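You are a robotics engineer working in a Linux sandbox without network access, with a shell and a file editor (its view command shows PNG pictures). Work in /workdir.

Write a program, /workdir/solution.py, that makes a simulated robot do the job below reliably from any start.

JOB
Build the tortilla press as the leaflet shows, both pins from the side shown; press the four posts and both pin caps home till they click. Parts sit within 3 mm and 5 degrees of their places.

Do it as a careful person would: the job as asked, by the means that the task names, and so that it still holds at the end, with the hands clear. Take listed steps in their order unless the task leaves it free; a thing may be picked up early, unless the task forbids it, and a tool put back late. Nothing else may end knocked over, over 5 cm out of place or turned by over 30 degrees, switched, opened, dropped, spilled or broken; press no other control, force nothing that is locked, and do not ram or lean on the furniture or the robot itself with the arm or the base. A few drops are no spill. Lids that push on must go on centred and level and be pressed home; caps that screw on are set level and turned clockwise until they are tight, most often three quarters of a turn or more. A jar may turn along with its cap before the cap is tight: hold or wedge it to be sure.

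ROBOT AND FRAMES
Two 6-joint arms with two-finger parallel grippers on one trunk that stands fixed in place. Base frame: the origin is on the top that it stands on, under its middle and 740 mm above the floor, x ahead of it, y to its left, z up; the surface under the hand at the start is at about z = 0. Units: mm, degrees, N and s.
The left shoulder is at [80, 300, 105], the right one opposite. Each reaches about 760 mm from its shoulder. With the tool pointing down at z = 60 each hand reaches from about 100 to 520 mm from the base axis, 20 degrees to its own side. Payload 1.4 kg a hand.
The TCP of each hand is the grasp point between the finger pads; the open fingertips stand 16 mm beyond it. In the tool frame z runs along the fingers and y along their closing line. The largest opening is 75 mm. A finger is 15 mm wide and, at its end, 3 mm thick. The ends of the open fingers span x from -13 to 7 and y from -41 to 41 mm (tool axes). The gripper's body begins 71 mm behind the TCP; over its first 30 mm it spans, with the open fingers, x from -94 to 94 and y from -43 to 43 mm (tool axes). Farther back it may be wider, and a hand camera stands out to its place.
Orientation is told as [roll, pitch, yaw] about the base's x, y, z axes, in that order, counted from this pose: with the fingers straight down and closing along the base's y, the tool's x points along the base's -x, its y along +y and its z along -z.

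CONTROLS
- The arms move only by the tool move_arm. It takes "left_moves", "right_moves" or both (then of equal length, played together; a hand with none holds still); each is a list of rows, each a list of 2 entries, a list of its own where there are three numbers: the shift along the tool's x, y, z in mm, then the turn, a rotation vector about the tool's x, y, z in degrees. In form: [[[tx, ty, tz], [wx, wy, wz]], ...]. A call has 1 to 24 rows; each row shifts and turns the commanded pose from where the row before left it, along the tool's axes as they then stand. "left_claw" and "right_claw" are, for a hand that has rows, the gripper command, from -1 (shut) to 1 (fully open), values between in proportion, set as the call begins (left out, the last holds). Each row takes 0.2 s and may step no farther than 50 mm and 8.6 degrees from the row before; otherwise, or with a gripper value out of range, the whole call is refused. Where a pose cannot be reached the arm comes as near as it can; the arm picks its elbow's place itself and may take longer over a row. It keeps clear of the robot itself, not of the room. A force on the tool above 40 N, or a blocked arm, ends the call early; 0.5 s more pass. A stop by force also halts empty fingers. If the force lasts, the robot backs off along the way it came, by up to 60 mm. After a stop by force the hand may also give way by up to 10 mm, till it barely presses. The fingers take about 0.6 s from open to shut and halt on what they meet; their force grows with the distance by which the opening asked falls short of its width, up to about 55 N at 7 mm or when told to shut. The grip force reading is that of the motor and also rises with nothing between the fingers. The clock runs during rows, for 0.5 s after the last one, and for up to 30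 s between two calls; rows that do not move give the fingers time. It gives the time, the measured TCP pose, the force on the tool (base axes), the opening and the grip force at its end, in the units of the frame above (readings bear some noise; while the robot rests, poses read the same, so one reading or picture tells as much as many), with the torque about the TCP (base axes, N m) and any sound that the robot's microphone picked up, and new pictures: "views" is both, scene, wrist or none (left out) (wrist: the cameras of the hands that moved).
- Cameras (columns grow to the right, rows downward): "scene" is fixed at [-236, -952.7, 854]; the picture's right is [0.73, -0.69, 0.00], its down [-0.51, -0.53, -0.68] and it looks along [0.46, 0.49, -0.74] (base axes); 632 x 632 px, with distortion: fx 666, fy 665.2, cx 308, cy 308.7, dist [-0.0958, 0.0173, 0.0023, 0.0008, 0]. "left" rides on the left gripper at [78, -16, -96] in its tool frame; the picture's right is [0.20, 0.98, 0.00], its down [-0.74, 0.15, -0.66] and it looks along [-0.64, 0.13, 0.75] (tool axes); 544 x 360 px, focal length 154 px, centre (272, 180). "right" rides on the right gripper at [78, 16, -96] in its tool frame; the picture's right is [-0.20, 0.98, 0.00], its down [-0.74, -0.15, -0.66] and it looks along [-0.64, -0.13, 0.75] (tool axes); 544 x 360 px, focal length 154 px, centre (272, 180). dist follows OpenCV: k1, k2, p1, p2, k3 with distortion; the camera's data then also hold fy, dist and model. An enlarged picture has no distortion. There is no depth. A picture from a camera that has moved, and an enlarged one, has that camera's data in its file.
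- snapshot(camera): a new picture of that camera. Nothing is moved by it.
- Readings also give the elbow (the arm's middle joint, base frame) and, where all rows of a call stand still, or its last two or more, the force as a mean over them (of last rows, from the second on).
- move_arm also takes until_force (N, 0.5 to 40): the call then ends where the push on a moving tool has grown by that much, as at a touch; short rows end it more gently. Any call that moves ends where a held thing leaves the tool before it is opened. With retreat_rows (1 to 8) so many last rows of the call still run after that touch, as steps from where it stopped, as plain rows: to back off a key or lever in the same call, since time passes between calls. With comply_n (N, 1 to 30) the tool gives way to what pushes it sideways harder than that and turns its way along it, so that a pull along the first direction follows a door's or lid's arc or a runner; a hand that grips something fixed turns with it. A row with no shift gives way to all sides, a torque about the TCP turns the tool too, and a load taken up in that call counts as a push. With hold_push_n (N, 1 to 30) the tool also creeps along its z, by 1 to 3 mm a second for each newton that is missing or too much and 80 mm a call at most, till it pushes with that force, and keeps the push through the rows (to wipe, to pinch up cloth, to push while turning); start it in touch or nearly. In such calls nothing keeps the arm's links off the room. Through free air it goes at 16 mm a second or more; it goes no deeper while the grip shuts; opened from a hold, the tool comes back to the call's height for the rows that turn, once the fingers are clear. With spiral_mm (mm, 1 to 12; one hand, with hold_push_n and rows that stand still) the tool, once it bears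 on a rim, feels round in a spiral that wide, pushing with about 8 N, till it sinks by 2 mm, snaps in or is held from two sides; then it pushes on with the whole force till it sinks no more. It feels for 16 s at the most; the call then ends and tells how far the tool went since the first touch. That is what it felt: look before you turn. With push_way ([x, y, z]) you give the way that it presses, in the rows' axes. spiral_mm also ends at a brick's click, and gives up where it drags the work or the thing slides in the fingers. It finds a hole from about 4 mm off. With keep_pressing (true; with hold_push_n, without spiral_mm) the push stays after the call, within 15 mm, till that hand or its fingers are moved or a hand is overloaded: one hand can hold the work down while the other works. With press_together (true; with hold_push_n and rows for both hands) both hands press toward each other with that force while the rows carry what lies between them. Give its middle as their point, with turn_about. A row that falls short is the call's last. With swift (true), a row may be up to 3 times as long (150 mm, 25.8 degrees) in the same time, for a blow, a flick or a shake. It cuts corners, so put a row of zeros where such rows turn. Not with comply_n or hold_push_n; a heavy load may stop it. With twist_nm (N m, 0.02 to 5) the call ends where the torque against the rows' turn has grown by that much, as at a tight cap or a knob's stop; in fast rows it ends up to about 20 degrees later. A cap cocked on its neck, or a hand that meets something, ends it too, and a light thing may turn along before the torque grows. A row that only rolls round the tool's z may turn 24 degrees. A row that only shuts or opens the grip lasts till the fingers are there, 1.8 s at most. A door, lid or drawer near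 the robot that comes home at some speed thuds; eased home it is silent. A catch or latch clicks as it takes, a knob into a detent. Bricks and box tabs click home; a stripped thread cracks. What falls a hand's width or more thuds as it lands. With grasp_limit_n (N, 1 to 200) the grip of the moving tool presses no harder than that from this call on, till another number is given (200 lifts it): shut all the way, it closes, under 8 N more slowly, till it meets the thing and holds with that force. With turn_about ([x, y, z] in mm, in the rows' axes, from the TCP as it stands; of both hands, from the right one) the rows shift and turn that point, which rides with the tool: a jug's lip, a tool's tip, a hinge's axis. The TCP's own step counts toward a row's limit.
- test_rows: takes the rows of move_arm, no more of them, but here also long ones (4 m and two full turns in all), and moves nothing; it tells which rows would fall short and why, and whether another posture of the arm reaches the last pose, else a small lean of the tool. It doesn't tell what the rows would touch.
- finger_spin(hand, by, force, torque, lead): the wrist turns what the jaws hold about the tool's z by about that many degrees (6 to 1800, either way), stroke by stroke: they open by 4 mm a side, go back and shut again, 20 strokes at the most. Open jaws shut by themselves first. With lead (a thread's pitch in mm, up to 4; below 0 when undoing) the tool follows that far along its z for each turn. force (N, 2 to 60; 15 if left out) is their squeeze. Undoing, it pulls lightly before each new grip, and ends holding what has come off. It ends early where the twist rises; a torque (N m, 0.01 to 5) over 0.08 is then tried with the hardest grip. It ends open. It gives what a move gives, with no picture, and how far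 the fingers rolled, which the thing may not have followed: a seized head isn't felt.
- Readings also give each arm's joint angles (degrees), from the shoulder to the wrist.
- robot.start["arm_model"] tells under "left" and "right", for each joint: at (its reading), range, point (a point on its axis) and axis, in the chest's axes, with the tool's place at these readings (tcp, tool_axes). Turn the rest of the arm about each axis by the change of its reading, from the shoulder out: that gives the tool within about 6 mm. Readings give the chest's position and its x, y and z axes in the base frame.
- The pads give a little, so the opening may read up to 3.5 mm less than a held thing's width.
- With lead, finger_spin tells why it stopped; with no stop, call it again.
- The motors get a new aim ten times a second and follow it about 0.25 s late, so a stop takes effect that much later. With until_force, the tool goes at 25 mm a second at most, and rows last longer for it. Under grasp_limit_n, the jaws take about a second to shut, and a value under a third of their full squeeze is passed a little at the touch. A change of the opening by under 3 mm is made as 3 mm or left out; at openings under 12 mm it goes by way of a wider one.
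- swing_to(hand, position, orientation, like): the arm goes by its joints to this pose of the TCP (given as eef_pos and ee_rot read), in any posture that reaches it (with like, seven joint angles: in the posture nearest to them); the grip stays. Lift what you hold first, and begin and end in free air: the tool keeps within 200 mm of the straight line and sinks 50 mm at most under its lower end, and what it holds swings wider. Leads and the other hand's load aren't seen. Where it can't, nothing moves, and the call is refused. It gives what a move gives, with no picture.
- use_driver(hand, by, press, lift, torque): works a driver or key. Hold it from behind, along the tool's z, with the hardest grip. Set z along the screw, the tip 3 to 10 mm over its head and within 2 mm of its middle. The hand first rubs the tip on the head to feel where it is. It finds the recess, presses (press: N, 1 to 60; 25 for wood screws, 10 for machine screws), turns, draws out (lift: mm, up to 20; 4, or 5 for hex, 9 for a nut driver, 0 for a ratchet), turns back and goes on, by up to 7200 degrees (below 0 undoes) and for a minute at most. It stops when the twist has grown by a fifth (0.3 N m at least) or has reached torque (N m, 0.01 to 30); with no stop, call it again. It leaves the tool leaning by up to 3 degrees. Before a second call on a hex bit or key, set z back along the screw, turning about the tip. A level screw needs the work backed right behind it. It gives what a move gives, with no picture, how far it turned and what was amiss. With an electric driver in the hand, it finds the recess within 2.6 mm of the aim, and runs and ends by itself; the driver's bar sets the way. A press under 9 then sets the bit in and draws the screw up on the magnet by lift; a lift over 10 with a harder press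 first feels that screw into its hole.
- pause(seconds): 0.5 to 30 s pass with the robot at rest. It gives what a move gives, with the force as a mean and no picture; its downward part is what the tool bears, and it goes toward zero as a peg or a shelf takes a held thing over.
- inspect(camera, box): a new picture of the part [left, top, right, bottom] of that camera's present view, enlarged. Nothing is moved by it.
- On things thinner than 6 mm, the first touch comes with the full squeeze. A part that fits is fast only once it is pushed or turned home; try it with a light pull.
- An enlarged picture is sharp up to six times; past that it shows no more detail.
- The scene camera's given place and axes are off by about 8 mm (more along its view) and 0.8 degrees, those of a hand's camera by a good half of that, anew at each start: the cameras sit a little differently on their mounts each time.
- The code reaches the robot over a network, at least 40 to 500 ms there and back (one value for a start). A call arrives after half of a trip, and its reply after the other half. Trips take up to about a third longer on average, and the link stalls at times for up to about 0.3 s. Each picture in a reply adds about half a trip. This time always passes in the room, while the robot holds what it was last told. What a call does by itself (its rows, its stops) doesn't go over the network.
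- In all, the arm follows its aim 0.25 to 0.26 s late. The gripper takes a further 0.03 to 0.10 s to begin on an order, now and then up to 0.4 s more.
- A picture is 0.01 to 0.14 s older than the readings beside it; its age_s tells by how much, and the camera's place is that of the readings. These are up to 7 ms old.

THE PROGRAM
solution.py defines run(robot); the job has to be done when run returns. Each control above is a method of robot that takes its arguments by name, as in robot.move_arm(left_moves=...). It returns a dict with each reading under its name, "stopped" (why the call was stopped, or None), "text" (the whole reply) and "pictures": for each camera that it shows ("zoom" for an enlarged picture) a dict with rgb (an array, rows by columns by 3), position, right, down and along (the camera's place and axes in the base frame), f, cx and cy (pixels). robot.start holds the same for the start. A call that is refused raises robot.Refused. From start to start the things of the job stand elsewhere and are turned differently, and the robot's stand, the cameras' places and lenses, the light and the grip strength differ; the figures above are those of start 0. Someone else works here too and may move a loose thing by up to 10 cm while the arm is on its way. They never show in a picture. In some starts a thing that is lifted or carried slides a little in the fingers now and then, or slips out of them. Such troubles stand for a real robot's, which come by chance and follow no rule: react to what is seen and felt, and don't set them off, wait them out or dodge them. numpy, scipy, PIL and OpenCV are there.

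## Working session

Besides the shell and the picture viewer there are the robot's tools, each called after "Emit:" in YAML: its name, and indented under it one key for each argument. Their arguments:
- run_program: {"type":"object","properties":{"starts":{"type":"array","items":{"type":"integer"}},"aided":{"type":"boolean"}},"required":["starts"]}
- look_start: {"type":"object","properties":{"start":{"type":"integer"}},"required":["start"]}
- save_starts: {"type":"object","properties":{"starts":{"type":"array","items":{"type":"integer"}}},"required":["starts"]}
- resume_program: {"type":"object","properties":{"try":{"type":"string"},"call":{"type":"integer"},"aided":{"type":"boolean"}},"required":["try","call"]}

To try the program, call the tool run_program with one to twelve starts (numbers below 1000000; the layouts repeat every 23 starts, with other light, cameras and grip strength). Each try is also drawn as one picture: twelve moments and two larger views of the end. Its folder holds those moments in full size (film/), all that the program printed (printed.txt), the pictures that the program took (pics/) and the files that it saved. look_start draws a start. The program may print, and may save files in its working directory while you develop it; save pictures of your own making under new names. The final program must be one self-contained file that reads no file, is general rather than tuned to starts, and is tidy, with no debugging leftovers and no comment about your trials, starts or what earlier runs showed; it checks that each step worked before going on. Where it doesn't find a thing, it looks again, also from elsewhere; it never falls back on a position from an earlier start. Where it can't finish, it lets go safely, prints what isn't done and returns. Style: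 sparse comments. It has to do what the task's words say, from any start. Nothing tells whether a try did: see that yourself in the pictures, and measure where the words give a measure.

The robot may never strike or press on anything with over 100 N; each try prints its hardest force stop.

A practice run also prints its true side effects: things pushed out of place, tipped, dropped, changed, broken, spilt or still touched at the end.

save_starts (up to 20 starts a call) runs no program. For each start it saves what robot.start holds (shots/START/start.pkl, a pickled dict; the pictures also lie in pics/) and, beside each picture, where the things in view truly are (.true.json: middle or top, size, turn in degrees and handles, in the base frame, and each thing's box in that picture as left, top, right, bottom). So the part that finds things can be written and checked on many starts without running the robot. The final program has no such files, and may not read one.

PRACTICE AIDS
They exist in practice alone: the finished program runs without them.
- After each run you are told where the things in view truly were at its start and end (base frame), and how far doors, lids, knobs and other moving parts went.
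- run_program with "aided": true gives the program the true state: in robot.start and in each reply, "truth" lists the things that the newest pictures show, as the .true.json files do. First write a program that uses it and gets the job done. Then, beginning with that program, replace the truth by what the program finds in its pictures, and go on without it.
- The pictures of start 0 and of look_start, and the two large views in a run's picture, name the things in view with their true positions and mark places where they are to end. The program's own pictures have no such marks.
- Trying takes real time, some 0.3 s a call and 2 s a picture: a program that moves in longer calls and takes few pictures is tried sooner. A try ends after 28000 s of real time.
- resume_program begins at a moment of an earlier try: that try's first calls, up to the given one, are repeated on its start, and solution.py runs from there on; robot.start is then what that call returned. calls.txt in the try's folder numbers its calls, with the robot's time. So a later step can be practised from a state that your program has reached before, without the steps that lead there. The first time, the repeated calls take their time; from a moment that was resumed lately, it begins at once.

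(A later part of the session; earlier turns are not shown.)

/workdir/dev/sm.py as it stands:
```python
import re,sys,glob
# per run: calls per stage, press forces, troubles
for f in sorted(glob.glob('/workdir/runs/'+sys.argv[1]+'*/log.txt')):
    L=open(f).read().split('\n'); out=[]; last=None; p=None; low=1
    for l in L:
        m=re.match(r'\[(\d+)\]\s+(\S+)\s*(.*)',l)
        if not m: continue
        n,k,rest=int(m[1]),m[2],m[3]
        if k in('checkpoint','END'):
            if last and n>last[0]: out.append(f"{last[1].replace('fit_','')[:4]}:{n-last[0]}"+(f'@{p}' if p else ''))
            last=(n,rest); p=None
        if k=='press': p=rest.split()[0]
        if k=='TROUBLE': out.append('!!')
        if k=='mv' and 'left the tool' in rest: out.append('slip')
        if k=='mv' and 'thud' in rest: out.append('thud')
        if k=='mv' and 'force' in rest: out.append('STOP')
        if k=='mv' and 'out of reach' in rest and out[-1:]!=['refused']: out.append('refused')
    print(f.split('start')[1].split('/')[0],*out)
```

Emit:
run_program:
  starts: [108,109,110,111,112,92,93,98,101,104,113,114]

```text
start 108: the program ran to its end; ended at 852 s after 646 calls; force stops 0; side effects: none; picture: runs/030_start108/film.png
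truly, at the start (base frame, mm): press base middle [356.0, 81.0, 14.0], turned -88.0 degrees; press lid middle [271.0, 330.0, 21.0], turned 98.0 degrees; press lever middle [427.0, 331.0, 25.0], turned -4.0 degrees; hinge pin middle [246.0, -254.0, 22.0], turned 1.0 degrees; hinge pin middle [301.0, -253.0, 22.0], turned 1.0 degrees; short post middle [150.0, 102.0, 8.0], turned -82.0 degrees; short post middle [93.0, 37.0, 8.0], turned 96.0 degrees; tall post middle [432.0, -87.0, 8.0], turned -40.0 degrees; tall post middle [354.0, -104.0, 8.0], turned -93.0 degrees; pin cap middle [353.0, -213.0, 17.0], turned -179.0 degrees; pin cap middle [354.0, -273.0, 17.0], turned -179.0 degrees; pin board middle [300.0, -249.0, 11.0], turned -89.0 degrees; cactus jelly jar middle [320.0, 495.0, 41.0], turned -90.0 degrees; post rack middle [255.0, -95.0, 10.0], turned -90.0 degrees; cactus jelly jar middle [210.0, 495.0, 41.0], turned -90.0 degrees; tortilla press leaflet middle [609.0, 39.0, 133.0], turned -89.0 degrees
truly, at the end (base frame, mm): press base middle [356.0, 81.0, 14.0], turned -88.0 degrees; press lid middle [368.0, 81.0, 48.0], turned -88.0 degrees; press lever middle [366.0, 82.0, 94.0], turned -88.0 degrees; hinge pin middle [252.0, 75.0, 81.0], turned 2.0 degrees; hinge pin middle [456.0, 83.0, 56.0], turned -179.0 degrees; short post middle [455.0, 108.0, 42.0], turned 92.0 degrees; short post middle [456.0, 61.0, 42.0], turned 92.0 degrees; tall post middle [251.0, 101.0, 54.0], turned 92.0 degrees; tall post middle [253.0, 54.0, 54.0], turned 92.0 degrees; pin cap middle [455.0, 126.0, 56.0], turned -179.0 degrees; pin cap middle [251.0, 118.0, 81.0], turned -178.0 degrees; cactus jelly jar middle [210.0, 495.0, 41.0], turned -90.0 degrees;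 cactus jelly jar middle [320.0, 495.0, 41.0], turned -90.0 degrees; gift crate middle [347.0, 665.0, 20.0], turned -90.0 degrees; pin board middle [301.0, -249.0, 11.0], turned -89.0 degrees; post rack middle [255.0, -95.0, 10.0], turned -90.0 degrees
The press is built.

start 109: the program ran to its end; ended at 863 s after 610 calls; force stops 0; side effects: none; picture: runs/030_start109/film.png
truly, at the start (base frame, mm): press base middle [340.0, 20.0, 14.0], turned -90.0 degrees; press lid middle [233.0, 284.0, 21.0], turned 180.0 degrees; press lever middle [429.0, 313.0, 25.0], turned -22.0 degrees; hinge pin middle [182.0, -296.0, 22.0], turned 5.0 degrees; hinge pin middle [237.0, -291.0, 22.0], turned 5.0 degrees; short post middle [129.0, -12.0, 8.0], turned 64.0 degrees; short post middle [247.0, -385.0, 8.0], turned -179.0 degrees; tall post middle [443.0, -154.0, 8.0], turned 173.0 degrees; tall post middle [346.0, -109.0, 8.0], turned -75.0 degrees; pin cap middle [286.0, -247.0, 17.0], turned -175.0 degrees; pin cap middle [291.0, -307.0, 17.0], turned -175.0 degrees; cactus jelly jar middle [320.0, 445.0, 41.0], turned -90.0 degrees; pin board middle [236.0, -287.0, 11.0], turned -85.0 degrees; post rack middle [255.0, -145.0, 10.0], turned -90.0 degrees; cactus jelly jar middle [210.0, 445.0, 41.0], turned -90.0 degrees; tortilla press leaflet middle [609.0, 40.0, 133.0], turned -89.0 degrees
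truly, at the end (base frame, mm): press base middle [339.0, 20.0, 14.0], turned -90.0 degrees; press lid middle [352.0, 20.0, 48.0], turned -90.0 degrees; press lever middle [350.0, 20.0, 94.0], turned -90.0 degrees; hinge pin middle [236.0, 18.0, 81.0], turned -1.0 degrees; hinge pin middle [439.0, 18.0, 56.0], turned 180.0 degrees; short post middle [439.0, 44.0, 42.0], turned -90.0 degrees; short post middle [439.0, -4.0, 42.0], turned 90.0 degrees; tall post middle [235.0, -3.0, 54.0], turned 90.0 degrees; tall post middle [235.0, 44.0, 54.0], turned 90.0 degrees; pin cap middle [439.0, 61.0, 56.0], turned 180.0 degrees; pin cap middle [236.0, 61.0, 81.0], turned 180.0 degrees; cactus jelly jar middle [210.0, 445.0, 41.0], turned -90.0 degrees; cactus jelly jar middle [320.0, 445.0, 41.0], turned -90.0 degrees; gift crate middle [347.0, 615.0, 20.0], turned -90.0 degrees
Trouble: the tall post is not seen where it was expected.
The press is built.

start 110: the program ran to its end; ended at 976 s after 603 calls; force stops 0; side effects: none; picture: runs/030_start110/film.png
truly, at the start (base frame, mm): press base middle [337.0, -238.0, 14.0], turned -90.0 degrees; press lid middle [211.0, 1.0, 21.0], turned 41.0 degrees; press lever middle [450.0, 24.0, 25.0], turned 0.0 degrees; hinge pin middle [233.0, -554.0, 22.0], turned 0.0 degrees; hinge pin middle [288.0, -554.0, 22.0], turned 0.0 degrees; short post middle [361.0, -406.0, 8.0], turned 104.0 degrees; tall post middle [49.0, -442.0, 8.0], turned -35.0 degrees; tall post middle [445.0, -374.0, 8.0], turned 39.0 degrees; pin cap middle [341.0, -515.0, 17.0], turned 180.0 degrees; pin cap middle [341.0, -575.0, 17.0], turned 180.0 degrees; cactus jelly jar middle [320.0, 195.0, 41.0], turned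 -90.0 degrees; gift crate middle [347.0, 365.0, 20.0], turned -90.0 degrees; post rack middle [255.0, -395.0, 10.0], turned -90.0 degrees; tortilla press leaflet middle [606.0, -229.0, 133.0], turned -89.0 degrees; cactus jelly jar middle [210.0, 195.0, 41.0], turned -90.0 degrees; pin board middle [288.0, -550.0, 11.0], turned -90.0 degrees
truly, at the end (base frame, mm): press base middle [336.0, -236.0, 14.0], turned -91.0 degrees; press lid middle [348.0, -236.0, 48.0], turned -91.0 degrees; press lever middle [347.0, -236.0, 94.0], turned -91.0 degrees; hinge pin middle [232.0, -237.0, 81.0], turned 0.0 degrees; hinge pin middle [436.0, -239.0, 56.0], turned 0.0 degrees; short post middle [436.0, -261.0, 42.0], turned 90.0 degrees; short post middle [436.0, -214.0, 42.0], turned 89.0 degrees; tall post middle [232.0, -259.0, 54.0], turned -90.0 degrees; tall post middle [232.0, -212.0, 54.0], turned 90.0 degrees; pin cap middle [436.0, -196.0, 56.0], turned -180.0 degrees; pin cap middle [233.0, -194.0, 81.0], turned 180.0 degrees; gift crate middle [347.0, 365.0, 20.0], turned -90.0 degrees; cactus jelly jar middle [210.0, 195.0, 41.0], turned -90.0 degrees; cactus jelly jar middle [320.0, 195.0, 41.0], turned -90.0 degrees; post rack middle [255.0, -395.0, 10.0], turned -90.0 degrees; pin board middle [288.0, -550.0, 11.0], turned -90.0 degrees
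The press is built.

start 111: the program ran to its end; ended at 773 s after 612 calls; force stops 0; side effects: none; picture: runs/030_start111/film.png
truly, at the start (base frame, mm): press base middle [340.0, -30.0, 14.0], turned -90.0 degrees; press lid middle [222.0, 167.0, 21.0], turned -96.0 degrees; press lever middle [451.0, 214.0, 25.0], turned 8.0 degrees; hinge pin middle [201.0, -354.0, 22.0], turned 6.0 degrees; hinge pin middle [256.0, -349.0, 22.0], turned 6.0 degrees; short post middle [410.0, -176.0, 8.0], turned -43.0 degrees; short post middle [340.0, -224.0, 8.0], turned 89.0 degrees; tall post middle [445.0, -346.0, 8.0], turned 1.0 degrees; tall post middle [138.0, -69.0, 8.0], turned 78.0 degrees; pin cap middle [304.0, -305.0, 17.0], turned -174.0 degrees; pin cap middle [310.0, -365.0, 17.0], turned -174.0 degrees; cactus jelly jar middle [320.0, 395.0, 41.0], turned -90.0 degrees; pin board middle [255.0, -345.0, 11.0], turned -84.0 degrees; post rack middle [255.0, -195.0, 10.0], turned -90.0 degrees; cactus jelly jar middle [210.0, 395.0, 41.0], turned -90.0 degrees; gift crate middle [347.0, 565.0, 20.0], turned -90.0 degrees
truly, at the end (base frame, mm): press base middle [314.0, -11.0, 14.0], turned -91.0 degrees; press lid middle [327.0, -11.0, 48.0], turned -90.0 degrees; press lever middle [325.0, -10.0, 94.0], turned -91.0 degrees; hinge pin middle [211.0, -11.0, 81.0], turned -180.0 degrees; hinge pin middle [414.0, -14.0, 56.0], turned 0.0 degrees; short post middle [415.0, 12.0, 42.0], turned 89.0 degrees; short post middle [414.0, -35.0, 42.0], turned -90.0 degrees; tall post middle [210.0, -33.0, 54.0], turned -90.0 degrees; tall post middle [211.0, 14.0, 54.0], turned 90.0 degrees; pin cap middle [414.0, 30.0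, 56.0], turned 180.0 degrees; pin cap middle [211.0, 32.0, 81.0], turned -180.0 degrees; cactus jelly jar middle [210.0, 395.0, 41.0], turned -90.0 degrees; cactus jelly jar middle [320.0, 395.0, 41.0], turned -90.0 degrees; gift crate middle [347.0, 565.0, 20.0], turned -90.0 degrees; pin board middle [255.0, -345.0, 11.0], turned -85.0 degrees; post rack middle [255.0, -195.0, 10.0], turned -90.0 degrees
The press is built.

start 112: the program ran to its end; ended at 978 s after 612 calls; force stops 0; side effects: none; picture: runs/030_start112/film.png
truly, at the start (base frame, mm): press base middle [328.0, -121.0, 14.0], turned -92.0 degrees; press lid middle [201.0, 89.0, 21.0], turned -103.0 degrees; press lever middle [410.0, 144.0, 25.0], turned -11.0 degrees; hinge pin middle [218.0, -439.0, 22.0], turned -5.0 degrees; hinge pin middle [273.0, -444.0, 22.0], turned -5.0 degrees; short post middle [485.0, -395.0, 8.0], turned -158.0 degrees; short post middle [124.0, -436.0, 8.0], turned 91.0 degrees; tall post middle [435.0, -270.0, 8.0], turned 133.0 degrees; tall post middle [102.0, -165.0, 8.0], turned 114.0 degrees; pin cap middle [329.0, -410.0, 17.0], turned 175.0 degrees; pin cap middle [324.0, -469.0, 17.0], turned 175.0 degrees; cactus jelly jar middle [320.0, 295.0, 41.0], turned -90.0 degrees; pin board middle [273.0, -440.0, 11.0], turned -95.0 degrees; cactus jelly jar middle [210.0, 295.0, 41.0], turned -90.0 degrees; gift crate middle [347.0, 465.0, 20.0], turned -90.0 degrees; post rack middle [255.0, -295.0, 10.0], turned -90.0 degrees
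truly, at the end (base frame, mm): press base middle [327.0, -121.0, 14.0], turned -92.0 degrees; press lid middle [340.0, -121.0, 48.0], turned -92.0 degrees; press lever middle [338.0, -121.0, 94.0], turned -92.0 degrees; hinge pin middle [223.0, -119.0, 81.0], turned 178.0 degrees; hinge pin middle [426.0, -126.0, 56.0], turned 178.0 degrees; short post middle [428.0, -101.0, 42.0], turned 88.0 degrees; short post middle [426.0, -148.0, 42.0], turned -92.0 degrees; tall post middle [224.0, -93.0, 54.0], turned -92.0 degrees; tall post middle [222.0, -141.0, 54.0], turned -92.0 degrees; pin cap middle [428.0, -83.0, 56.0], turned 178.0 degrees; pin cap middle [225.0, -76.0, 81.0], turned 178.0 degrees; pin board middle [274.0, -440.0, 11.0], turned -95.0 degrees; gift crate middle [347.0, 465.0, 20.0], turned -90.0 degrees; cactus jelly jar middle [210.0, 295.0, 41.0], turned -90.0 degrees; cactus jelly jar middle [320.0, 295.0, 41.0], turned -90.0 degrees; post rack middle [255.0, -295.0, 10.0], turned -90.0 degrees
The press is built.

start 92: the program ran to its end; ended at 1018 s after 981 calls; force stops 0; side effects: none; picture: runs/030_start92/film.png
truly, at the start (base frame, mm): press base middle [289.0, -369.0, 14.0], turned -88.0 degrees; press lid middle [225.0, -131.0, 21.0], turned 58.0 degrees; press lever middle [389.0, -70.0, 25.0], turned -2.0 degrees; hinge pin middle [181.0, -699.0, 22.0], turned 0.0 degrees; hinge pin middle [236.0, -699.0, 22.0], turned 0.0 degrees; short post middle [398.0, -738.0, 8.0], turned 159.0 degrees; short post middle [102.0, -501.0, 8.0], turned -73.0 degrees; tall post middle [69.0, -693.0, 8.0], turned -45.0 degrees; tall post middle [402.0, -669.0, 8.0], turned -1.0 degrees; pin cap middle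 [288.0, -660.0, 17.0], turned -180.0 degrees; pin cap middle [288.0, -720.0, 17.0], turned -180.0 degrees; gift crate middle [297.0, 215.0, 20.0], turned -90.0 degrees; tortilla press leaflet middle [559.0, -427.0, 133.0], turned -89.0 degrees; post rack middle [205.0, -545.0, 10.0], turned -90.0 degrees; cactus jelly jar middle [160.0, 45.0, 41.0], turned -90.0 degrees; pin board middle [235.0, -695.0, 11.0], turned -90.0 degrees
truly, at the end (base frame, mm): press base middle [268.0, -228.0, 14.0], turned -159.0 degrees; press lid middle [273.0, -241.0, 48.0], turned -159.0 degrees; press lever middle [271.0, -238.0, 94.0], turned -159.0 degrees; hinge pin middle [228.0, -133.0, 81.0], turned -69.0 degrees; hinge pin middle [302.0, -323.0, 56.0], turned -69.0 degrees; short post middle [282.0, -330.0, 42.0], turned 22.0 degrees; short post middle [326.0, -313.0, 42.0], turned 21.0 degrees; tall post middle [208.0, -140.0, 54.0], turned 21.0 degrees; tall post middle [252.0, -123.0, 54.0], turned 22.0 degrees; pin cap middle [343.0, -307.0, 56.0], turned 111.0 degrees; pin cap middle [268.0, -117.0, 81.0], turned 111.0 degrees; post rack middle [205.0, -545.0, 10.0], turned -90.0 degrees; pin board middle [235.0, -695.0, 11.0], turned -90.0 degrees; gift crate middle [297.0, 215.0, 20.0], turned -90.0 degrees
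Trouble: the short post is not seen where it was expected.
Trouble: the rows must be a list of 1 to 24 entries.
Trouble: the right hand was stopped on its way.
The press is built.

start 93: the program ran to its end; ended at 1010 s after 719 calls; force stops 0; side effects: none; picture: runs/030_start93/film.png
truly, at the start (base frame, mm): press base middle [345.0, -28.0, 14.0], turned -92.0 degrees; press lid middle [233.0, 165.0, 21.0], turned 87.0 degrees; press lever middle [350.0, 296.0, 25.0], turned 88.0 degrees; hinge pin middle [200.0, -365.0, 22.0], turned 11.0 degrees; hinge pin middle [253.0, -354.0, 22.0], turned 11.0 degrees; short post middle [157.0, -69.0, 8.0], turned -125.0 degrees; short post middle [440.0, -227.0, 8.0], turned 37.0 degrees; tall post middle [84.0, -74.0, 8.0], turned -108.0 degrees; tall post middle [410.0, -376.0, 8.0], turned 179.0 degrees; pin cap middle [297.0, -305.0, 17.0], turned -169.0 degrees; pin cap middle [309.0, -364.0, 17.0], turned -169.0 degrees; cactus jelly jar middle [320.0, 395.0, 41.0], turned -90.0 degrees; pin board middle [252.0, -350.0, 11.0], turned -79.0 degrees; post rack middle [255.0, -195.0, 10.0], turned -90.0 degrees; cactus jelly jar middle [210.0, 395.0, 41.0], turned -90.0 degrees; tortilla press leaflet middle [601.0, -72.0, 133.0], turned -88.0 degrees
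truly, at the end (base frame, mm): press base middle [345.0, -27.0, 14.0], turned -93.0 degrees; press lid middle [357.0, -26.0, 48.0], turned -93.0 degrees; press lever middle [355.0, -27.0, 94.0], turned -93.0 degrees; hinge pin middle [241.0, -24.0, 81.0], turned 179.0 degrees; hinge pin middle [444.0, -33.0, 56.0], turned 177.0 degrees; short post middle [446.0, -7.0, 42.0], turned 87.0 degrees; short post middle [444.0, -55.0, 42.0], turned -92.0 degrees; tall post middle [242.0, 2.0, 54.0], turned 87.0 degrees; tall post middle [240.0, -46.0, 54.0], turned -93.0 degrees; pin cap middle [446.0, 10.0, 56.0], turned 177.0 degrees; pin cap middle [242.0, 19.0, 81.0], turned 179.0 degrees; cactus jelly jar middle [210.0, 395.0, 41.0], turned -90.0 degrees; cactus jelly jar middle [320.0, 395.0, 41.0], turned -90.0 degrees; gift crate middle [347.0, 565.0, 20.0], turned -90.0 degrees; pin board middle [252.0, -350.0, 11.0], turned -79.0 degrees; post rack middle [255.0, -195.0, 10.0], turned -90.0 degrees
The press is built.

start 98: the program ran to its end; ended at 686 s after 563 calls; force stops 0; side effects: none; picture: runs/030_start98/film.png
truly, at the start (base frame, mm): press base middle [358.0, -328.0, 14.0], turned -92.0 degrees; press lid middle [189.0, -80.0, 21.0], turned -98.0 degrees; press lever middle [417.0, -81.0, 25.0], turned -7.0 degrees; hinge pin middle [221.0, -656.0, 22.0], turned 2.0 degrees; hinge pin middle [276.0, -654.0, 22.0], turned 2.0 degrees; short post middle [390.0, -463.0, 8.0], turned -38.0 degrees; short post middle [57.0, -504.0, 8.0], turned -103.0 degrees; tall post middle [452.0, -659.0, 8.0], turned -51.0 degrees; tall post middle [382.0, -532.0, 8.0], turned -151.0 degrees; pin cap middle [328.0, -613.0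, 17.0], turned -178.0 degrees; pin cap middle [330.0, -673.0, 17.0], turned -178.0 degrees; gift crate middle [347.0, 265.0, 20.0], turned -90.0 degrees; pin board middle [276.0, -650.0, 11.0], turned -88.0 degrees; cactus jelly jar middle [320.0, 95.0, 41.0], turned -90.0 degrees; post rack middle [255.0, -495.0, 10.0], turned -90.0 degrees
truly, at the end (base frame, mm): press base middle [358.0, -328.0, 14.0], turned -92.0 degrees; press lid middle [371.0, -329.0, 48.0], turned -92.0 degrees; press lever middle [369.0, -328.0, 94.0], turned -93.0 degrees; hinge pin middle [255.0, -325.0, 81.0], turned -2.0 degrees; hinge pin middle [457.0, -333.0, 56.0], turned -2.0 degrees; short post middle [459.0, -308.0, 42.0], turned 88.0 degrees; short post middle [457.0, -355.0, 42.0], turned 88.0 degrees; tall post middle [253.0, -347.0, 54.0], turned 88.0 degrees; tall post middle [255.0, -300.0, 54.0], turned 88.0 degrees; pin cap middle [459.0, -290.0, 56.0], turned 178.0 degrees; pin cap middle [256.0, -282.0, 81.0], turned 178.0 degrees; post rack middle [255.0, -495.0, 10.0], turned -90.0 degrees; pin board middle [277.0, -650.0, 11.0], turned -87.0 degrees; gift crate middle [347.0, 265.0, 20.0], turned -90.0 degrees; cactus jelly jar middle [210.0, 95.0, 41.0], turned -90.0 degrees
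The press is built.

start 101: the program ran to its end; ended at 1517 s after 830 calls; force stops 0; side effects: tp pin0 on the floor; tp cap1 on the floor; tp board a was pushed out of place; picture: runs/030_start101/film.png
truly, at the start (base frame, mm): press base middle [343.0, -10.0, 14.0], turned -89.0 degrees; press lid middle [265.0, 243.0, 21.0], turned 6.0 degrees; press lever middle [436.0, 264.0, 25.0], turned 5.0 degrees; hinge pin middle [156.0, -362.0, 22.0], turned -4.0 degrees; hinge pin middle [211.0, -365.0, 22.0], turned -4.0 degrees; short post middle [446.0, -213.0, 8.0], turned -118.0 degrees; short post middle [122.0, -121.0, 8.0], turned 44.0 degrees; tall post middle [154.0, 17.0, 8.0], turned 124.0 degrees; tall post middle [410.0, -145.0, 42.0], turned 145.0 degrees; pin cap middle [266.0, -330.0, 17.0], turned 176.0 degrees; pin cap middle [262.0, -390.0, 17.0], turned 176.0 degrees; cactus jelly jar middle [320.0, 395.0, 41.0], turned -90.0 degrees; post rack middle [255.0, -195.0, 10.0], turned -90.0 degrees; cactus jelly jar middle [210.0, 395.0, 41.0], turned -90.0 degrees; pin board middle [211.0, -361.0, 11.0], turned -94.0 degrees; gift crate middle [347.0, 565.0, 20.0], turned -90.0 degrees
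truly, at the end (base frame, mm): press base middle [222.0, -424.0, 27.0], turned 161.0 degrees; press lid middle [226.0, -441.0, 59.0], turned 159.0 degrees; press lever middle [436.0, 264.0, 25.0], turned 5.0 degrees; hinge pin middle [37.0, -359.0, -733.0], turned 168.0 degrees; hinge pin middle [194.0, -522.0, 65.0], turned 63.0 degrees; short post middle [215.0, -529.0, 46.0], turned 161.0 degrees; short post middle [171.0, -514.0, 55.0], turned 161.0 degrees; tall post middle [240.0, -323.0, 76.0], turned 161.0 degrees; tall post middle [285.0, -338.0, 67.0], turned 161.0 degrees; pin cap middle [234.0, -536.0, 57.0], turned 64.0 degrees; pin board middle [176.0, -421.0, 11.0], turned -112.0 degrees; gift crate middle [347.0, 565.0, 20.0], turned -90.0 degrees; cactus jelly jar middle [210.0, 395.0, 41.0], turned -90.0 degrees; cactus jelly jar middle [320.0, 395.0, 41.0], turned -90.0 degrees; post rack middle [178.0, -285.0, 10.0], turned -119.0 degrees
Trouble: the base is not seen where it was expected.
Trouble: the base cannot be found.
Trouble: the base cannot be found.
Not done: the check of the lid, the lever, the lever's pin, the lever's cap, the check of the lever.

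start 104: the program ran to its end; ended at 827 s after 623 calls; force stops 0; side effects: none; picture: runs/030_start104/film.png
truly, at the start (base frame, mm): press base middle [340.0, -330.0, 14.0], turned -90.0 degrees; press lid middle [219.0, -107.0, 21.0], turned -110.0 degrees; press lever middle [485.0, 0.0, 25.0], turned -23.0 degrees; hinge pin middle [323.0, -671.0, 22.0], turned 3.0 degrees; hinge pin middle [378.0, -668.0, 22.0], turned 3.0 degrees; short post middle [398.0, -541.0, 8.0], turned 22.0 degrees; short post middle [372.0, -467.0, 8.0], turned -83.0 degrees; tall post middle [119.0, -603.0, 8.0], turned 111.0 degrees; tall post middle [130.0, -427.0, 8.0], turned 103.0 degrees; pin cap middle [428.0, -627.0, 17.0], turned -177.0 degrees; pin cap middle [431.0, -687.0, 17.0], turned -177.0 degrees; gift crate middle [347.0, 265.0, 20.0], turned -90.0 degrees; cactus jelly jar middle [320.0, 95.0, 41.0], turned -90.0 degrees; post rack middle [255.0, -495.0, 10.0], turned -90.0 degrees; cactus jelly jar middle [210.0, 95.0, 41.0], turned -90.0 degrees; pin board middle [377.0, -664.0, 11.0], turned -87.0 degrees
truly, at the end (base frame, mm): press base middle [341.0, -330.0, 14.0], turned -90.0 degrees; press lid middle [353.0, -330.0, 48.0], turned -90.0 degrees; press lever middle [351.0, -330.0, 94.0], turned -90.0 degrees; hinge pin middle [237.0, -332.0, 81.0], turned 0.0 degrees; hinge pin middle [440.0, -332.0, 56.0], turned 1.0 degrees; short post middle [441.0, -354.0, 42.0], turned -90.0 degrees; short post middle [441.0, -307.0, 42.0], turned -90.0 degrees; tall post middle [237.0, -353.0, 54.0], turned 90.0 degrees; tall post middle [237.0, -306.0, 54.0], turned 90.0 degrees; pin cap middle [440.0, -289.0, 56.0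], turned -179.0 degrees; pin cap middle [237.0, -289.0, 81.0], turned 0.0 degrees; post rack middle [255.0, -495.0, 10.0], turned -90.0 degrees; gift crate middle [347.0, 265.0, 20.0], turned -90.0 degrees; pin board middle [377.0, -664.0, 11.0], turned -87.0 degrees; cactus jelly jar middle [210.0, 95.0, 41.0], turned -90.0 degrees; cactus jelly jar middle [320.0, 95.0, 41.0], turned -90.0 degrees
Trouble: the right hand was stopped on its way.
The press is built.

start 113: the program ran to its end; ended at 1055 s after 840 calls; force stops 0; side effects: none; picture: runs/030_start113/film.png
truly, at the start (base frame, mm): press base middle [300.0, 93.0, 14.0], turned 88.0 degrees; press lid middle [249.0, 313.0, 21.0], turned -105.0 degrees; press lever middle [557.0, 275.0, 25.0], turned -93.0 degrees; hinge pin middle [233.0, -260.0, 22.0], turned -3.0 degrees; hinge pin middle [288.0, -262.0, 22.0], turned -3.0 degrees; short post middle [415.0, -71.0, 8.0], turned 125.0 degrees; short post middle [127.0, -74.0, 8.0], turned 162.0 degrees; tall post middle [438.0, -284.0, 8.0], turned 159.0 degrees; tall post middle [32.0, -140.0, 8.0], turned 163.0 degrees; pin cap middle [342.0, -225.0, 17.0], turned 178.0 degrees; pin cap middle [340.0, -285.0, 17.0], turned 178.0 degrees; pin board middle [288.0, -258.0, 11.0], turned -92.0 degrees; cactus jelly jar middle [320.0, 495.0, 41.0], turned -90.0 degrees; post rack middle [255.0, -95.0, 10.0], turned -90.0 degrees; cactus jelly jar middle [210.0, 495.0, 41.0], turned -90.0 degrees; tortilla press leaflet middle [602.0, -84.0, 133.0], turned -89.0 degrees
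truly, at the end (base frame, mm): press base middle [300.0, 92.0, 14.0], turned 89.0 degrees; press lid middle [287.0, 92.0, 48.0], turned 89.0 degrees; press lever middle [290.0, 93.0, 95.0], turned 89.0 degrees; hinge pin middle [404.0, 92.0, 81.0], turned 179.0 degrees; hinge pin middle [200.0, 96.0, 56.0], turned 179.0 degrees; short post middle [200.0, 70.0, 42.0], turned 89.0 degrees; short post middle [201.0, 118.0, 42.0], turned 89.0 degrees; tall post middle [405.0, 114.0, 54.0], turned 89.0 degrees; tall post middle [404.0, 67.0, 54.0], turned -91.0 degrees; pin cap middle [199.0, 53.0, 56.0], turned -1.0 degrees; pin cap middle [403.0, 49.0, 81.0], turned -1.0 degrees; cactus jelly jar middle [210.0, 495.0, 41.0], turned -90.0 degrees; cactus jelly jar middle [320.0, 495.0, 41.0], turned -90.0 degrees; gift crate middle [347.0, 665.0, 20.0], turned -90.0 degrees; pin board middle [288.0, -258.0, 11.0], turned -92.0 degrees; post rack middle [255.0, -95.0, 10.0], turned -90.0 degrees
Trouble: the tall post is not seen where it was expected.
The press is built.

start 114: the program ran to its end; ended at 952 s after 691 calls; force stops 0; side effects: none; picture: runs/030_start114/film.png
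truly, at the start (base frame, mm): press base middle [334.0, 31.0, 14.0], turned -91.0 degrees; press lid middle [272.0, 244.0, 21.0], turned 98.0 degrees; press lever middle [425.0, 298.0, 25.0], turned -3.0 degrees; hinge pin middle [293.0, -299.0, 22.0], turned 0.0 degrees; hinge pin middle [348.0, -298.0, 22.0], turned 0.0 degrees; short post middle [392.0, -165.0, 8.0], turned 141.0 degrees; short post middle [117.0, -147.0, 8.0], turned 81.0 degrees; tall post middle [231.0, -351.0, 12.0], turned -128.0 degrees; tall post middle [147.0, 11.0, 8.0], turned -60.0 degrees; pin cap middle [400.0, -259.0, 17.0], turned -180.0 degrees; pin cap middle [401.0, -319.0, 17.0], turned -180.0 degrees; pin board middle [348.0, -294.0, 11.0], turned -90.0 degrees; cactus jelly jar middle [320.0, 445.0, 41.0], turned -90.0 degrees; post rack middle [255.0, -145.0, 10.0], turned -90.0 degrees; cactus jelly jar middle [210.0, 445.0, 41.0], turned -90.0 degrees; tortilla press leaflet middle [602.0, 53.0, 133.0], turned -87.0 degrees
truly, at the end (base frame, mm): press base middle [333.0, 33.0, 14.0], turned -91.0 degrees; press lid middle [346.0, 32.0, 48.0], turned -91.0 degrees; press lever middle [344.0, 32.0, 94.0], turned -91.0 degrees; hinge pin middle [229.0, 33.0, 81.0], turned -1.0 degrees; hinge pin middle [433.0, 29.0, 56.0], turned -2.0 degrees; short post middle [434.0, 55.0, 42.0], turned -91.0 degrees; short post middle [433.0, 7.0, 42.0], turned -91.0 degrees; tall post middle [229.0, 11.0, 54.0], turned 89.0 degrees; tall post middle [230.0, 58.0, 54.0], turned 89.0 degrees; pin cap middle [434.0, 72.0, 56.0], turned 178.0 degrees; pin cap middle [230.0, 76.0, 81.0], turned 179.0 degrees; cactus jelly jar middle [210.0, 445.0, 41.0], turned -90.0 degrees;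 cactus jelly jar middle [320.0, 445.0, 41.0], turned -90.0 degrees; gift crate middle [347.0, 615.0, 20.0], turned -90.0 degrees
Trouble: the tall post is not seen where it was expected.
Trouble: the right hand was stopped on its way.
The press is built.
```

```bash
cd /workdir; python3 dev/sm.py 030; grep -h -n TROUBLE runs/030_*/log.txt | cut -c1-220
```

```text
101 post:59@14 post:73@14 post:25@14 post:48@18 lay:48 pin:42 cap:65@34 !! !! revi:385
104 post:39@10 post:39@10 slip !! refused post:26 post:61@18 post:64@22 lay:32 pin:51 cap:58@14 revi:11 lay:39 pin:42 cap:114@22 revi:10 lay:2
108 post:67@10 post:83@26 post:45@14 post:45@18 lay:57 pin:41 cap:67@34 revi:9 lay:36 pin:39 cap:70@18 revi:9 lay:2
109 post:54@22 post:48@10 slip !! post:45 post:43@22 post:67@14 lay:38 pin:43 cap:66@18 revi:10 lay:32 pin:37 cap:64@18 revi:10 lay:2
110 post:41@18 post:76@14 post:42@10 post:75@18 lay:37 pin:42 cap:64@14 revi:9 lay:42 pin:39 cap:72@30 revi:9 lay:2
111 post:47@10 post:58@14 post:69@18 post:47@10 lay:39 pin:40 cap:64@22 revi:9 lay:43 pin:41 cap:86@34 revi:13 lay:2
112 post:66@18 post:46@18 post:58@18 post:62@18 lay:36 pin:39 cap:62@26 revi:9 lay:41 pin:43 cap:66@22 revi:9 lay:2
113 post:46@10 post:59@10 slip !! post:57 post:108@22 post:62@22 lay:55 pin:58 cap:72@26 revi:9 lay:54 pin:57 cap:61@18 revi:9 lay:2
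114 post:46@18 post:67@14 !! post:42 post:45@14 slip !! post:38 post:72@14 lay:55 pin:39 cap:64@34 revi:10 lay:37 pin:36 cap:68@30 revi:14 lay:2
92 !! post:91 post:58@14 post:75@14 post:47@14 post:48@30 lay:34 pin:45 cap:73@18 revi:11 lay:40 pin:43 refused !! slip thud cap:132@34 !! cap:160 cap:69@34 revi:10 lay:2
93 post:52@22 post:55@18 post:79@22 post:60@18 lay:62 pin:58 cap:61@22 revi:9 lay:70 pin:70 cap:62@30 revi:9 lay:2
98 post:44@18 post:65@14 post:63@18 post:41@6 lay:36 pin:37 cap:64@22 revi:10 lay:41 pin:40 cap:75@18 revi:10 lay:2
425:[454] TROUBLE the base is not seen where it was expected ['attempt:2279', 'g:2480', 'review:2096', 'look_at_press:2001', 'observe2:2364', 'observe:1002']
619:[689] TROUBLE the base cannot be found ['attempt:2278', 'recover2:2394', 'recover:1834', 'find:1767']
127:[127] TROUBLE the right hand was stopped on its way ['attempt:2279', 'g:2480', 'fit_post:1960', 'fetch:1949', 'put_down:1879', 'travel:1131']
177:[186] TROUBLE the tall post is not seen where it was expected ['attempt:2279', 'g:2480', 'fit_post:1960', 'fetch:1945', 'pick:1866', 'check_grip:1778']
262:[272] TROUBLE the tall post is not seen where it was expected ['attempt:2279', 'g:2480', 'fit_post:1960', 'fetch:1945', 'pick:1866', 'check_grip:1778']
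176:[187] TROUBLE the tall post is not seen where it was expected ['attempt:2279', 'g:2480', 'fit_post:1960', 'fetch:1949', 'put_down:1883', 'observe2:2364', 'observe:1002']
252:[277] TROUBLE the right hand was stopped on its way ['attempt:2279', 'g:2480', 'fit_post:1960', 'fetch:1949', 'put_down:1879', 'travel:1131']
67:[122] TROUBLE the short post is not seen where it was expected ['attempt:2279', 'g:2480', 'fit_post:1960', 'fetch:1945', 'pick:1846', 'observe2:2364', 'observe:1002']
578:[707] TROUBLE the rows must be a list of 1 to 24 entries ['attempt:2279', 'g:2480', 'fit_cap:2250', 'press:907', 'push:898', 'move:889', 'g:2330', 'call:67', '_answer:53']
619:[836] TROUBLE the right hand was stopped on its way ['attempt:2279', 'g:2480', 'fit_cap:2215', 'fetch:1949', 'put_down:1879', 'travel:1131']
```

View /workdir/runs/030_start101/film.png

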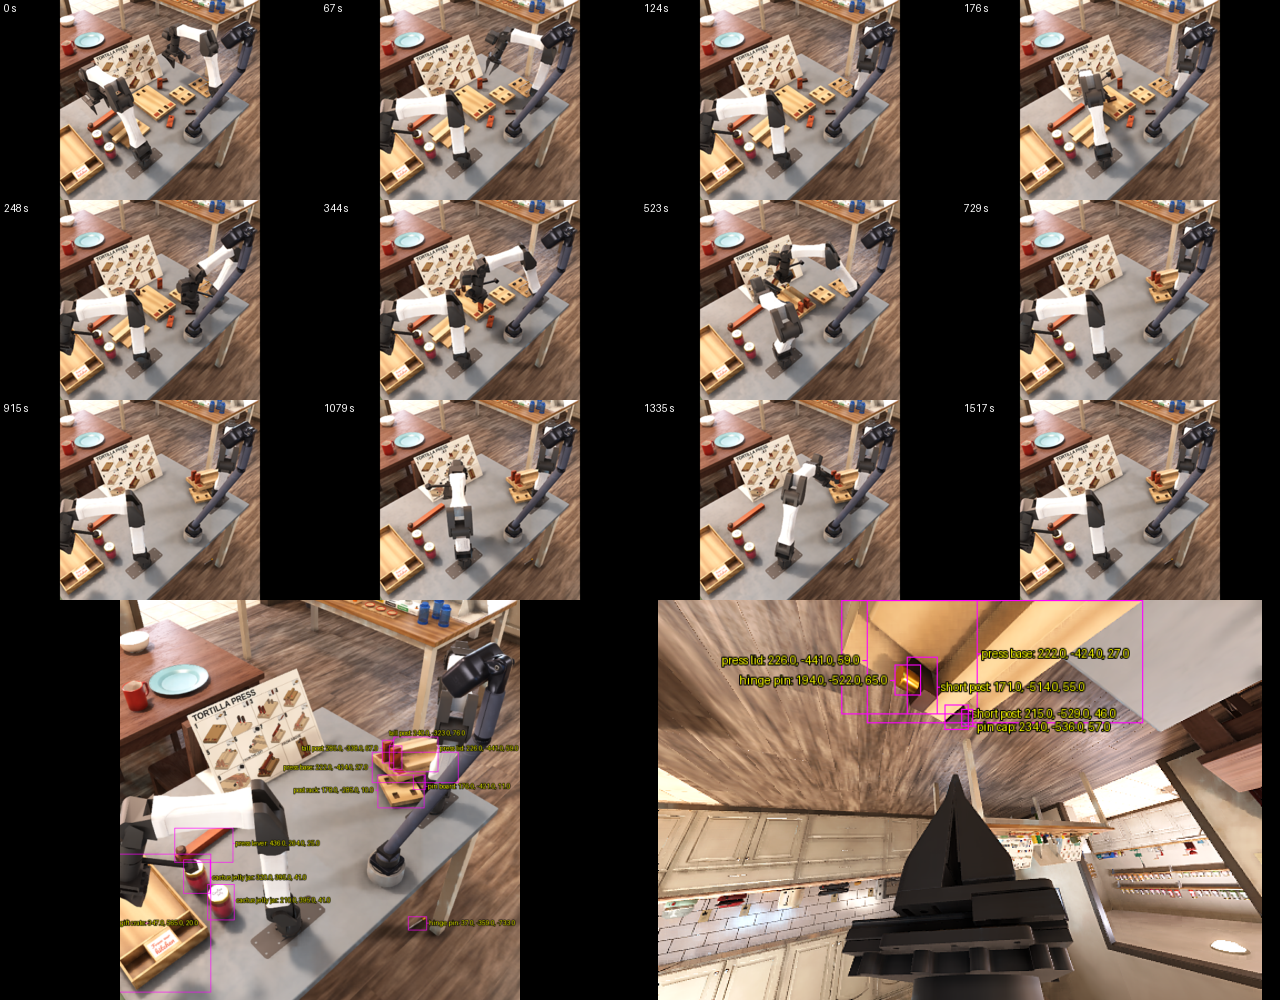

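```bash
cd /workdir; awk '{n=substr($1,2)+0} n>=405&&n<=456' runs/030_start101/log.txt | sed 's/array//g; s/  */ /g' | cut -c1-210
```

```text
[405] mv l 17 t 560.7 [255.4, 140.0, 57.2] F [3.5, -0.1, 1.8] gap 28.8 {'left_claw': -0.23} 
[406] obs l ['1.69 0.81 0.81 base'] base: [-0.9 -2.9 1. -0.4 -0. -0.4] cap: [-0.6 -3.6 0. -0.2 0.2 -0.6]
[408] mv l 4 t 563.0 [257.5, 137.5, 35.2] F [-0.2, -0.7, 1.3] gap 28.8 
[409] mv l 4 t 564.5 [256.8, 137.6, 16.9] F [0.5, -1.2, 2.6] gap 28.8 
[410] mv l 1 t 565.4 [256.9, 137.9, 16.7] F [-0.9, 0.3, 0.4] gap 28.8 
[411] mv l 2 t 566.7 [257.5, 137.6, 16.5] F [-1.1, -0.7, 1.5] gap 16.8 {'left_claw': -1.0} 
[412] mv l 5 t 568.4 [256.7, 137.4, 54.9] F [-2.7, 2.2, -1.8] gap 16.8 
[414] mv l 9 t 571.2 [438.7, 72.8, 102.2] F [-6.4, 0.6, -1.7] gap 16.8 
[416] obs lw ['1.74 0.84 0.84 cap'] base: [ 0.2 1.2 -1. 0.3 0.3 0.2] cap: [-0. 0.1 0.2 0.2 -0. 0.1]
[416] cap [-2.8 26.8 36.1] [-6.4 0.6 -1.7] [-0.1 -0.8 1.3] [336.4 -13.09]
[417] mv l 4 t 573.7 [439.8, 74.0, 67.5] F [-0.4, -0.2, 1.3] gap 16.8 
[419] mv r 14 t 577.6 [445.4, -96.2, 97.0] F [-5.8, -2.2, -2.2] gap 0.0 {'right_claw': -1.0} 
[421] obs rw ['0.89 0.90 0.92 base'] base: [-0.8 0. -1.6 -0.2 0.1 -0.1]
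[422] mv r 6 t 580.5 [444.2, -95.7, 66.4] F [1.0, 0.0, 1.7] gap 0.0 
[424] obs rw ['0.87 0.87 0.93 base'] base: [-0.2 0.4 0.3 0. -0.1 0.2]
[425] mv r 9 t 584.0 [445.0, -68.4, 67.3] F [-4.6, -3.0, -1.0] gap 0.0 
[426] mv l 6 t 585.9 [440.0, 62.2, 68.0] F [-4.4, 1.5, -0.4] gap 16.8 
[428] obs lw ['1.67 0.78 0.78 cap'] base: [-1.3 -2.1 0. -0.1 0.3 -0.3] cap: [-0. -0.2 0.2 -0.5 -0. 0.1]
[428] cap [-0.8 18. 2.4] [-4.4 1.5 -0.4] [-4.2 -3.3 -0.9] [336.18 -13.67]
[429] mv l 7 t 589.1 [441.5, 60.3, 65.3] F [-3.7, 1.6, -0.5] gap 16.8 
[431] obs lw ['1.65 0.77 0.77 cap'] base: [ 0.3 -0.6 -0.4 -0.1 0. -0. ] cap: [-0. 0. -0.1 0.5 0. -0.1]
[431] cap [ 0.3 16.7 -0.1] [-3.7 1.6 -0.5] [-3.5 -2.2 -0.7] [336.49 -14.06]
[432] mv l 6 t 592.1 [441.1, 48.6, 65.5] F [-2.2, 1.9, 0.8] gap 16.8 
[433] mv l 4 t 593.6 [440.5, 43.5, 65.4] F [-1.8, 4.2, -0.1] gap 16.8 
[433] mv r 4 t 593.6 [444.5, -67.5, 66.0] F [3.7, -0.7, 0.5] gap 0.0 
[433] press 2 (([-0.2, -0.9, 0.2, -0.1, 0.4, -0.3]), ([-1.8, 4.2, -0.1])) (([ 1.3, 1.8, 0.4, -0.3, 0.1, -0.1]), ([ 3.7, -0.7, 0.5]))
[434] mv l 4 t 595.1 [440.6, 41.9, 65.7] F [1.9, 4.5, 1.7] gap 16.8 
[434] mv r 4 t 595.1 [444.6, -67.4, 66.1] F [6.0, -2.5, 1.3] gap 0.0 
[434] press 6 (([-1.7, -0.8, 1.1, -0.1, 0.1, -0.1]), ([1.9, 4.5, 1.7])) (([ 1.3, 2. , 0.4, -0.5, 0.4, -0.1]), ([ 6. , -2.5, 1.3]))
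[435] mv l 4 t 596.7 [440.3, 41.1, 66.0] F [1.8, 8.2, 2.0] gap 16.8 
[435] mv r 4 t 596.7 [444.4, -65.8, 66.4] F [-5.9, -10.7, -2.5] gap 0.0 
[435] press 10 (([-2.5, -1.2, 1.4, 0.2, -0.1, -0.1]), ([1.8, 8.2, 2. ])) (([ 2.2, 3.4, 0.3, -0.8, 0.5, -0.2]), ([ -5.9, -10.7, -2.5]))
[436] mv l 4 t 598.3 [440.0, 39.9, 66.0] F [-5.5, 13.5, -1.5] gap 16.8 
[436] mv r 4 t 598.3 [444.5, -65.0, 66.6] F [-6.0, -14.4, -3.3] gap 0.0 
[436] press 14 (([-3.4, -1.5, 2.2, 0.3, -0.2, -0.1]), ([-5.5, 13.5, -1.5])) (([ 2.5, 4.1, 0.3, -1. , 0.7, -0.4]), ([ -6. , -14.4, -3.3]))
[437] mv l 4 t 599.8 [439.8, 39.1, 66.7] F [0.1, 13.7, 2.5] gap 16.8 
[437] mv r 4 t 599.8 [444.3, -63.5, 67.1] F [-5.0, -16.4, -1.4] gap 0.0 
[437] press 18 (([-4.5, -1.7, 2.3, 0.3, -0.7, -0. ]), ([ 0.1, 13.7, 2.5])) (([ 3.5, 5.5, 0. , -1.2, 0.9, -0.6]), ([ -5. , -16.4, -1.4]))
[438] mv l 4 t 601.3 [439.5, 38.1, 67.0] F [4.9, 15.9, 3.6] gap 16.8 
[438] mv r 4 t 601.3 [444.1, -62.7, 66.9] F [-2.9, -18.3, 0.3] gap 0.0 
[438] press 22 (([-5.4, -2. , 2.7, 0.5, -0.9, 0.1]), ([ 4.9, 15.9, 3.6])) (([ 4. , 6. , 0.3, -1.5, 1. , -1. ]), ([ -2.9, -18.3, 0.3]))
[439] mv l 4 t 603.0 [439.6, 37.3, 67.4] F [2.2, 19.6, 1.0] gap 16.8 
[439] mv r 4 t 603.0 [443.8, -61.5, 67.0] F [-6.0, -24.5, -2.0] gap 0.0 
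[439] press 26 (([-6.3, -2. , 3. , 0.6, -1.2, 0.2]), ([ 2.2, 19.6, 1. ])) (([ 4.9, 6.9, 0.4, -1.7, 1.3, -1.2]), ([ -6. , -24.5, -2. ]))
[440] mv l 4 t 604.5 [439.6, 36.1, 68.7] F [-5.1, 24.9, -1.6] gap 16.8 
[440] mv r 4 t 604.5 [443.4, -60.5, 67.8] F [3.9, -21.0, 0.0] gap 0.0 
[440] press 30 (([-8.1, -2. , 2.8, 0.7, -1.4, 0.2]), ([-5.1, 24.9, -1.6])) (([ 5.7, 7.8, -0.3, -2.1, 1.5, -1.2]), ([ 3.9, -21. , 0. ]))
[441] mv l 4 t 606.0 [439.0, 34.8, 68.0] F [-7.0, 29.3, -3.9] gap 16.8 ['heard: snap']
[441] mv r 4 t 606.0 [443.6, -58.1, 69.4] F [1.9, -25.0, 0.5] gap 0.0 ['heard: snap']
[441] press 34 (([-8.6, -2.7, 4.2, 0.8, -1.6, 0.3]), ([-7. , 29.3, -3.9])) (([ 6.6, 10.3, -1.5, -2.7, 1.8, -1.5]), ([ 1.9, -25. , 0.5]))
[442] mv l 19 t 610.5 [441.5, 43.5, 65.2] F [-1.0, 0.9, -0.7] gap 16.8 
[442] mv r 19 t 610.5 [446.5, -67.8, 66.5] F [-7.4, -3.9, -2.1] gap 0.0 
[443] mv l 2 t 611.8 [442.1, 43.8, 64.8] F [0.8, -1.0, 0.8] gap 24.9 {'left_claw': -0.33} 
[444] mv l 5 t 613.5 [443.1, 43.2, 102.0] F [-0.4, -0.6, -2.7] gap 24.9 
[445] mv r 8 t 615.8 [439.9, -84.0, 94.5] F [-3.2, -0.2, -10.7] gap 0.0 
[445] checkpoint review
[447] mv l 21 t 621.1 [239.1, 557.3, 202.2] F [0.9, 1.1, -0.1] gap 24.9 
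[449] mv r 15 t 625.1 [195.3, -490.0, 188.3] F [1.8, -2.5, 2.3] gap 0.0 
[452] mv l 14 t 629.2 [323.3, 79.9, 218.4] F [-2.1, 1.1, -3.3] gap 24.9 
[454] obs l ['0.08 0.04 0.04 base', '-0.01 0.04 0.04 lid', '-0.20 0.01 0.01 lid'] base: [ 0. 0. 0. 0. -0. -0.] lid: [ 0. -0. 0. 0. 0. -0.]
[454] TROUBLE the base is not seen where it was expected ['attempt:2279', 'g:2480', 'review:2096', 'look_at_press:2001', 'observe2:2364', 'observe:1002']
[456] mv l 14 t 634.7 [240.9, 556.8, 198.8] F [1.3, 1.1, -0.1] gap 24.9 
```

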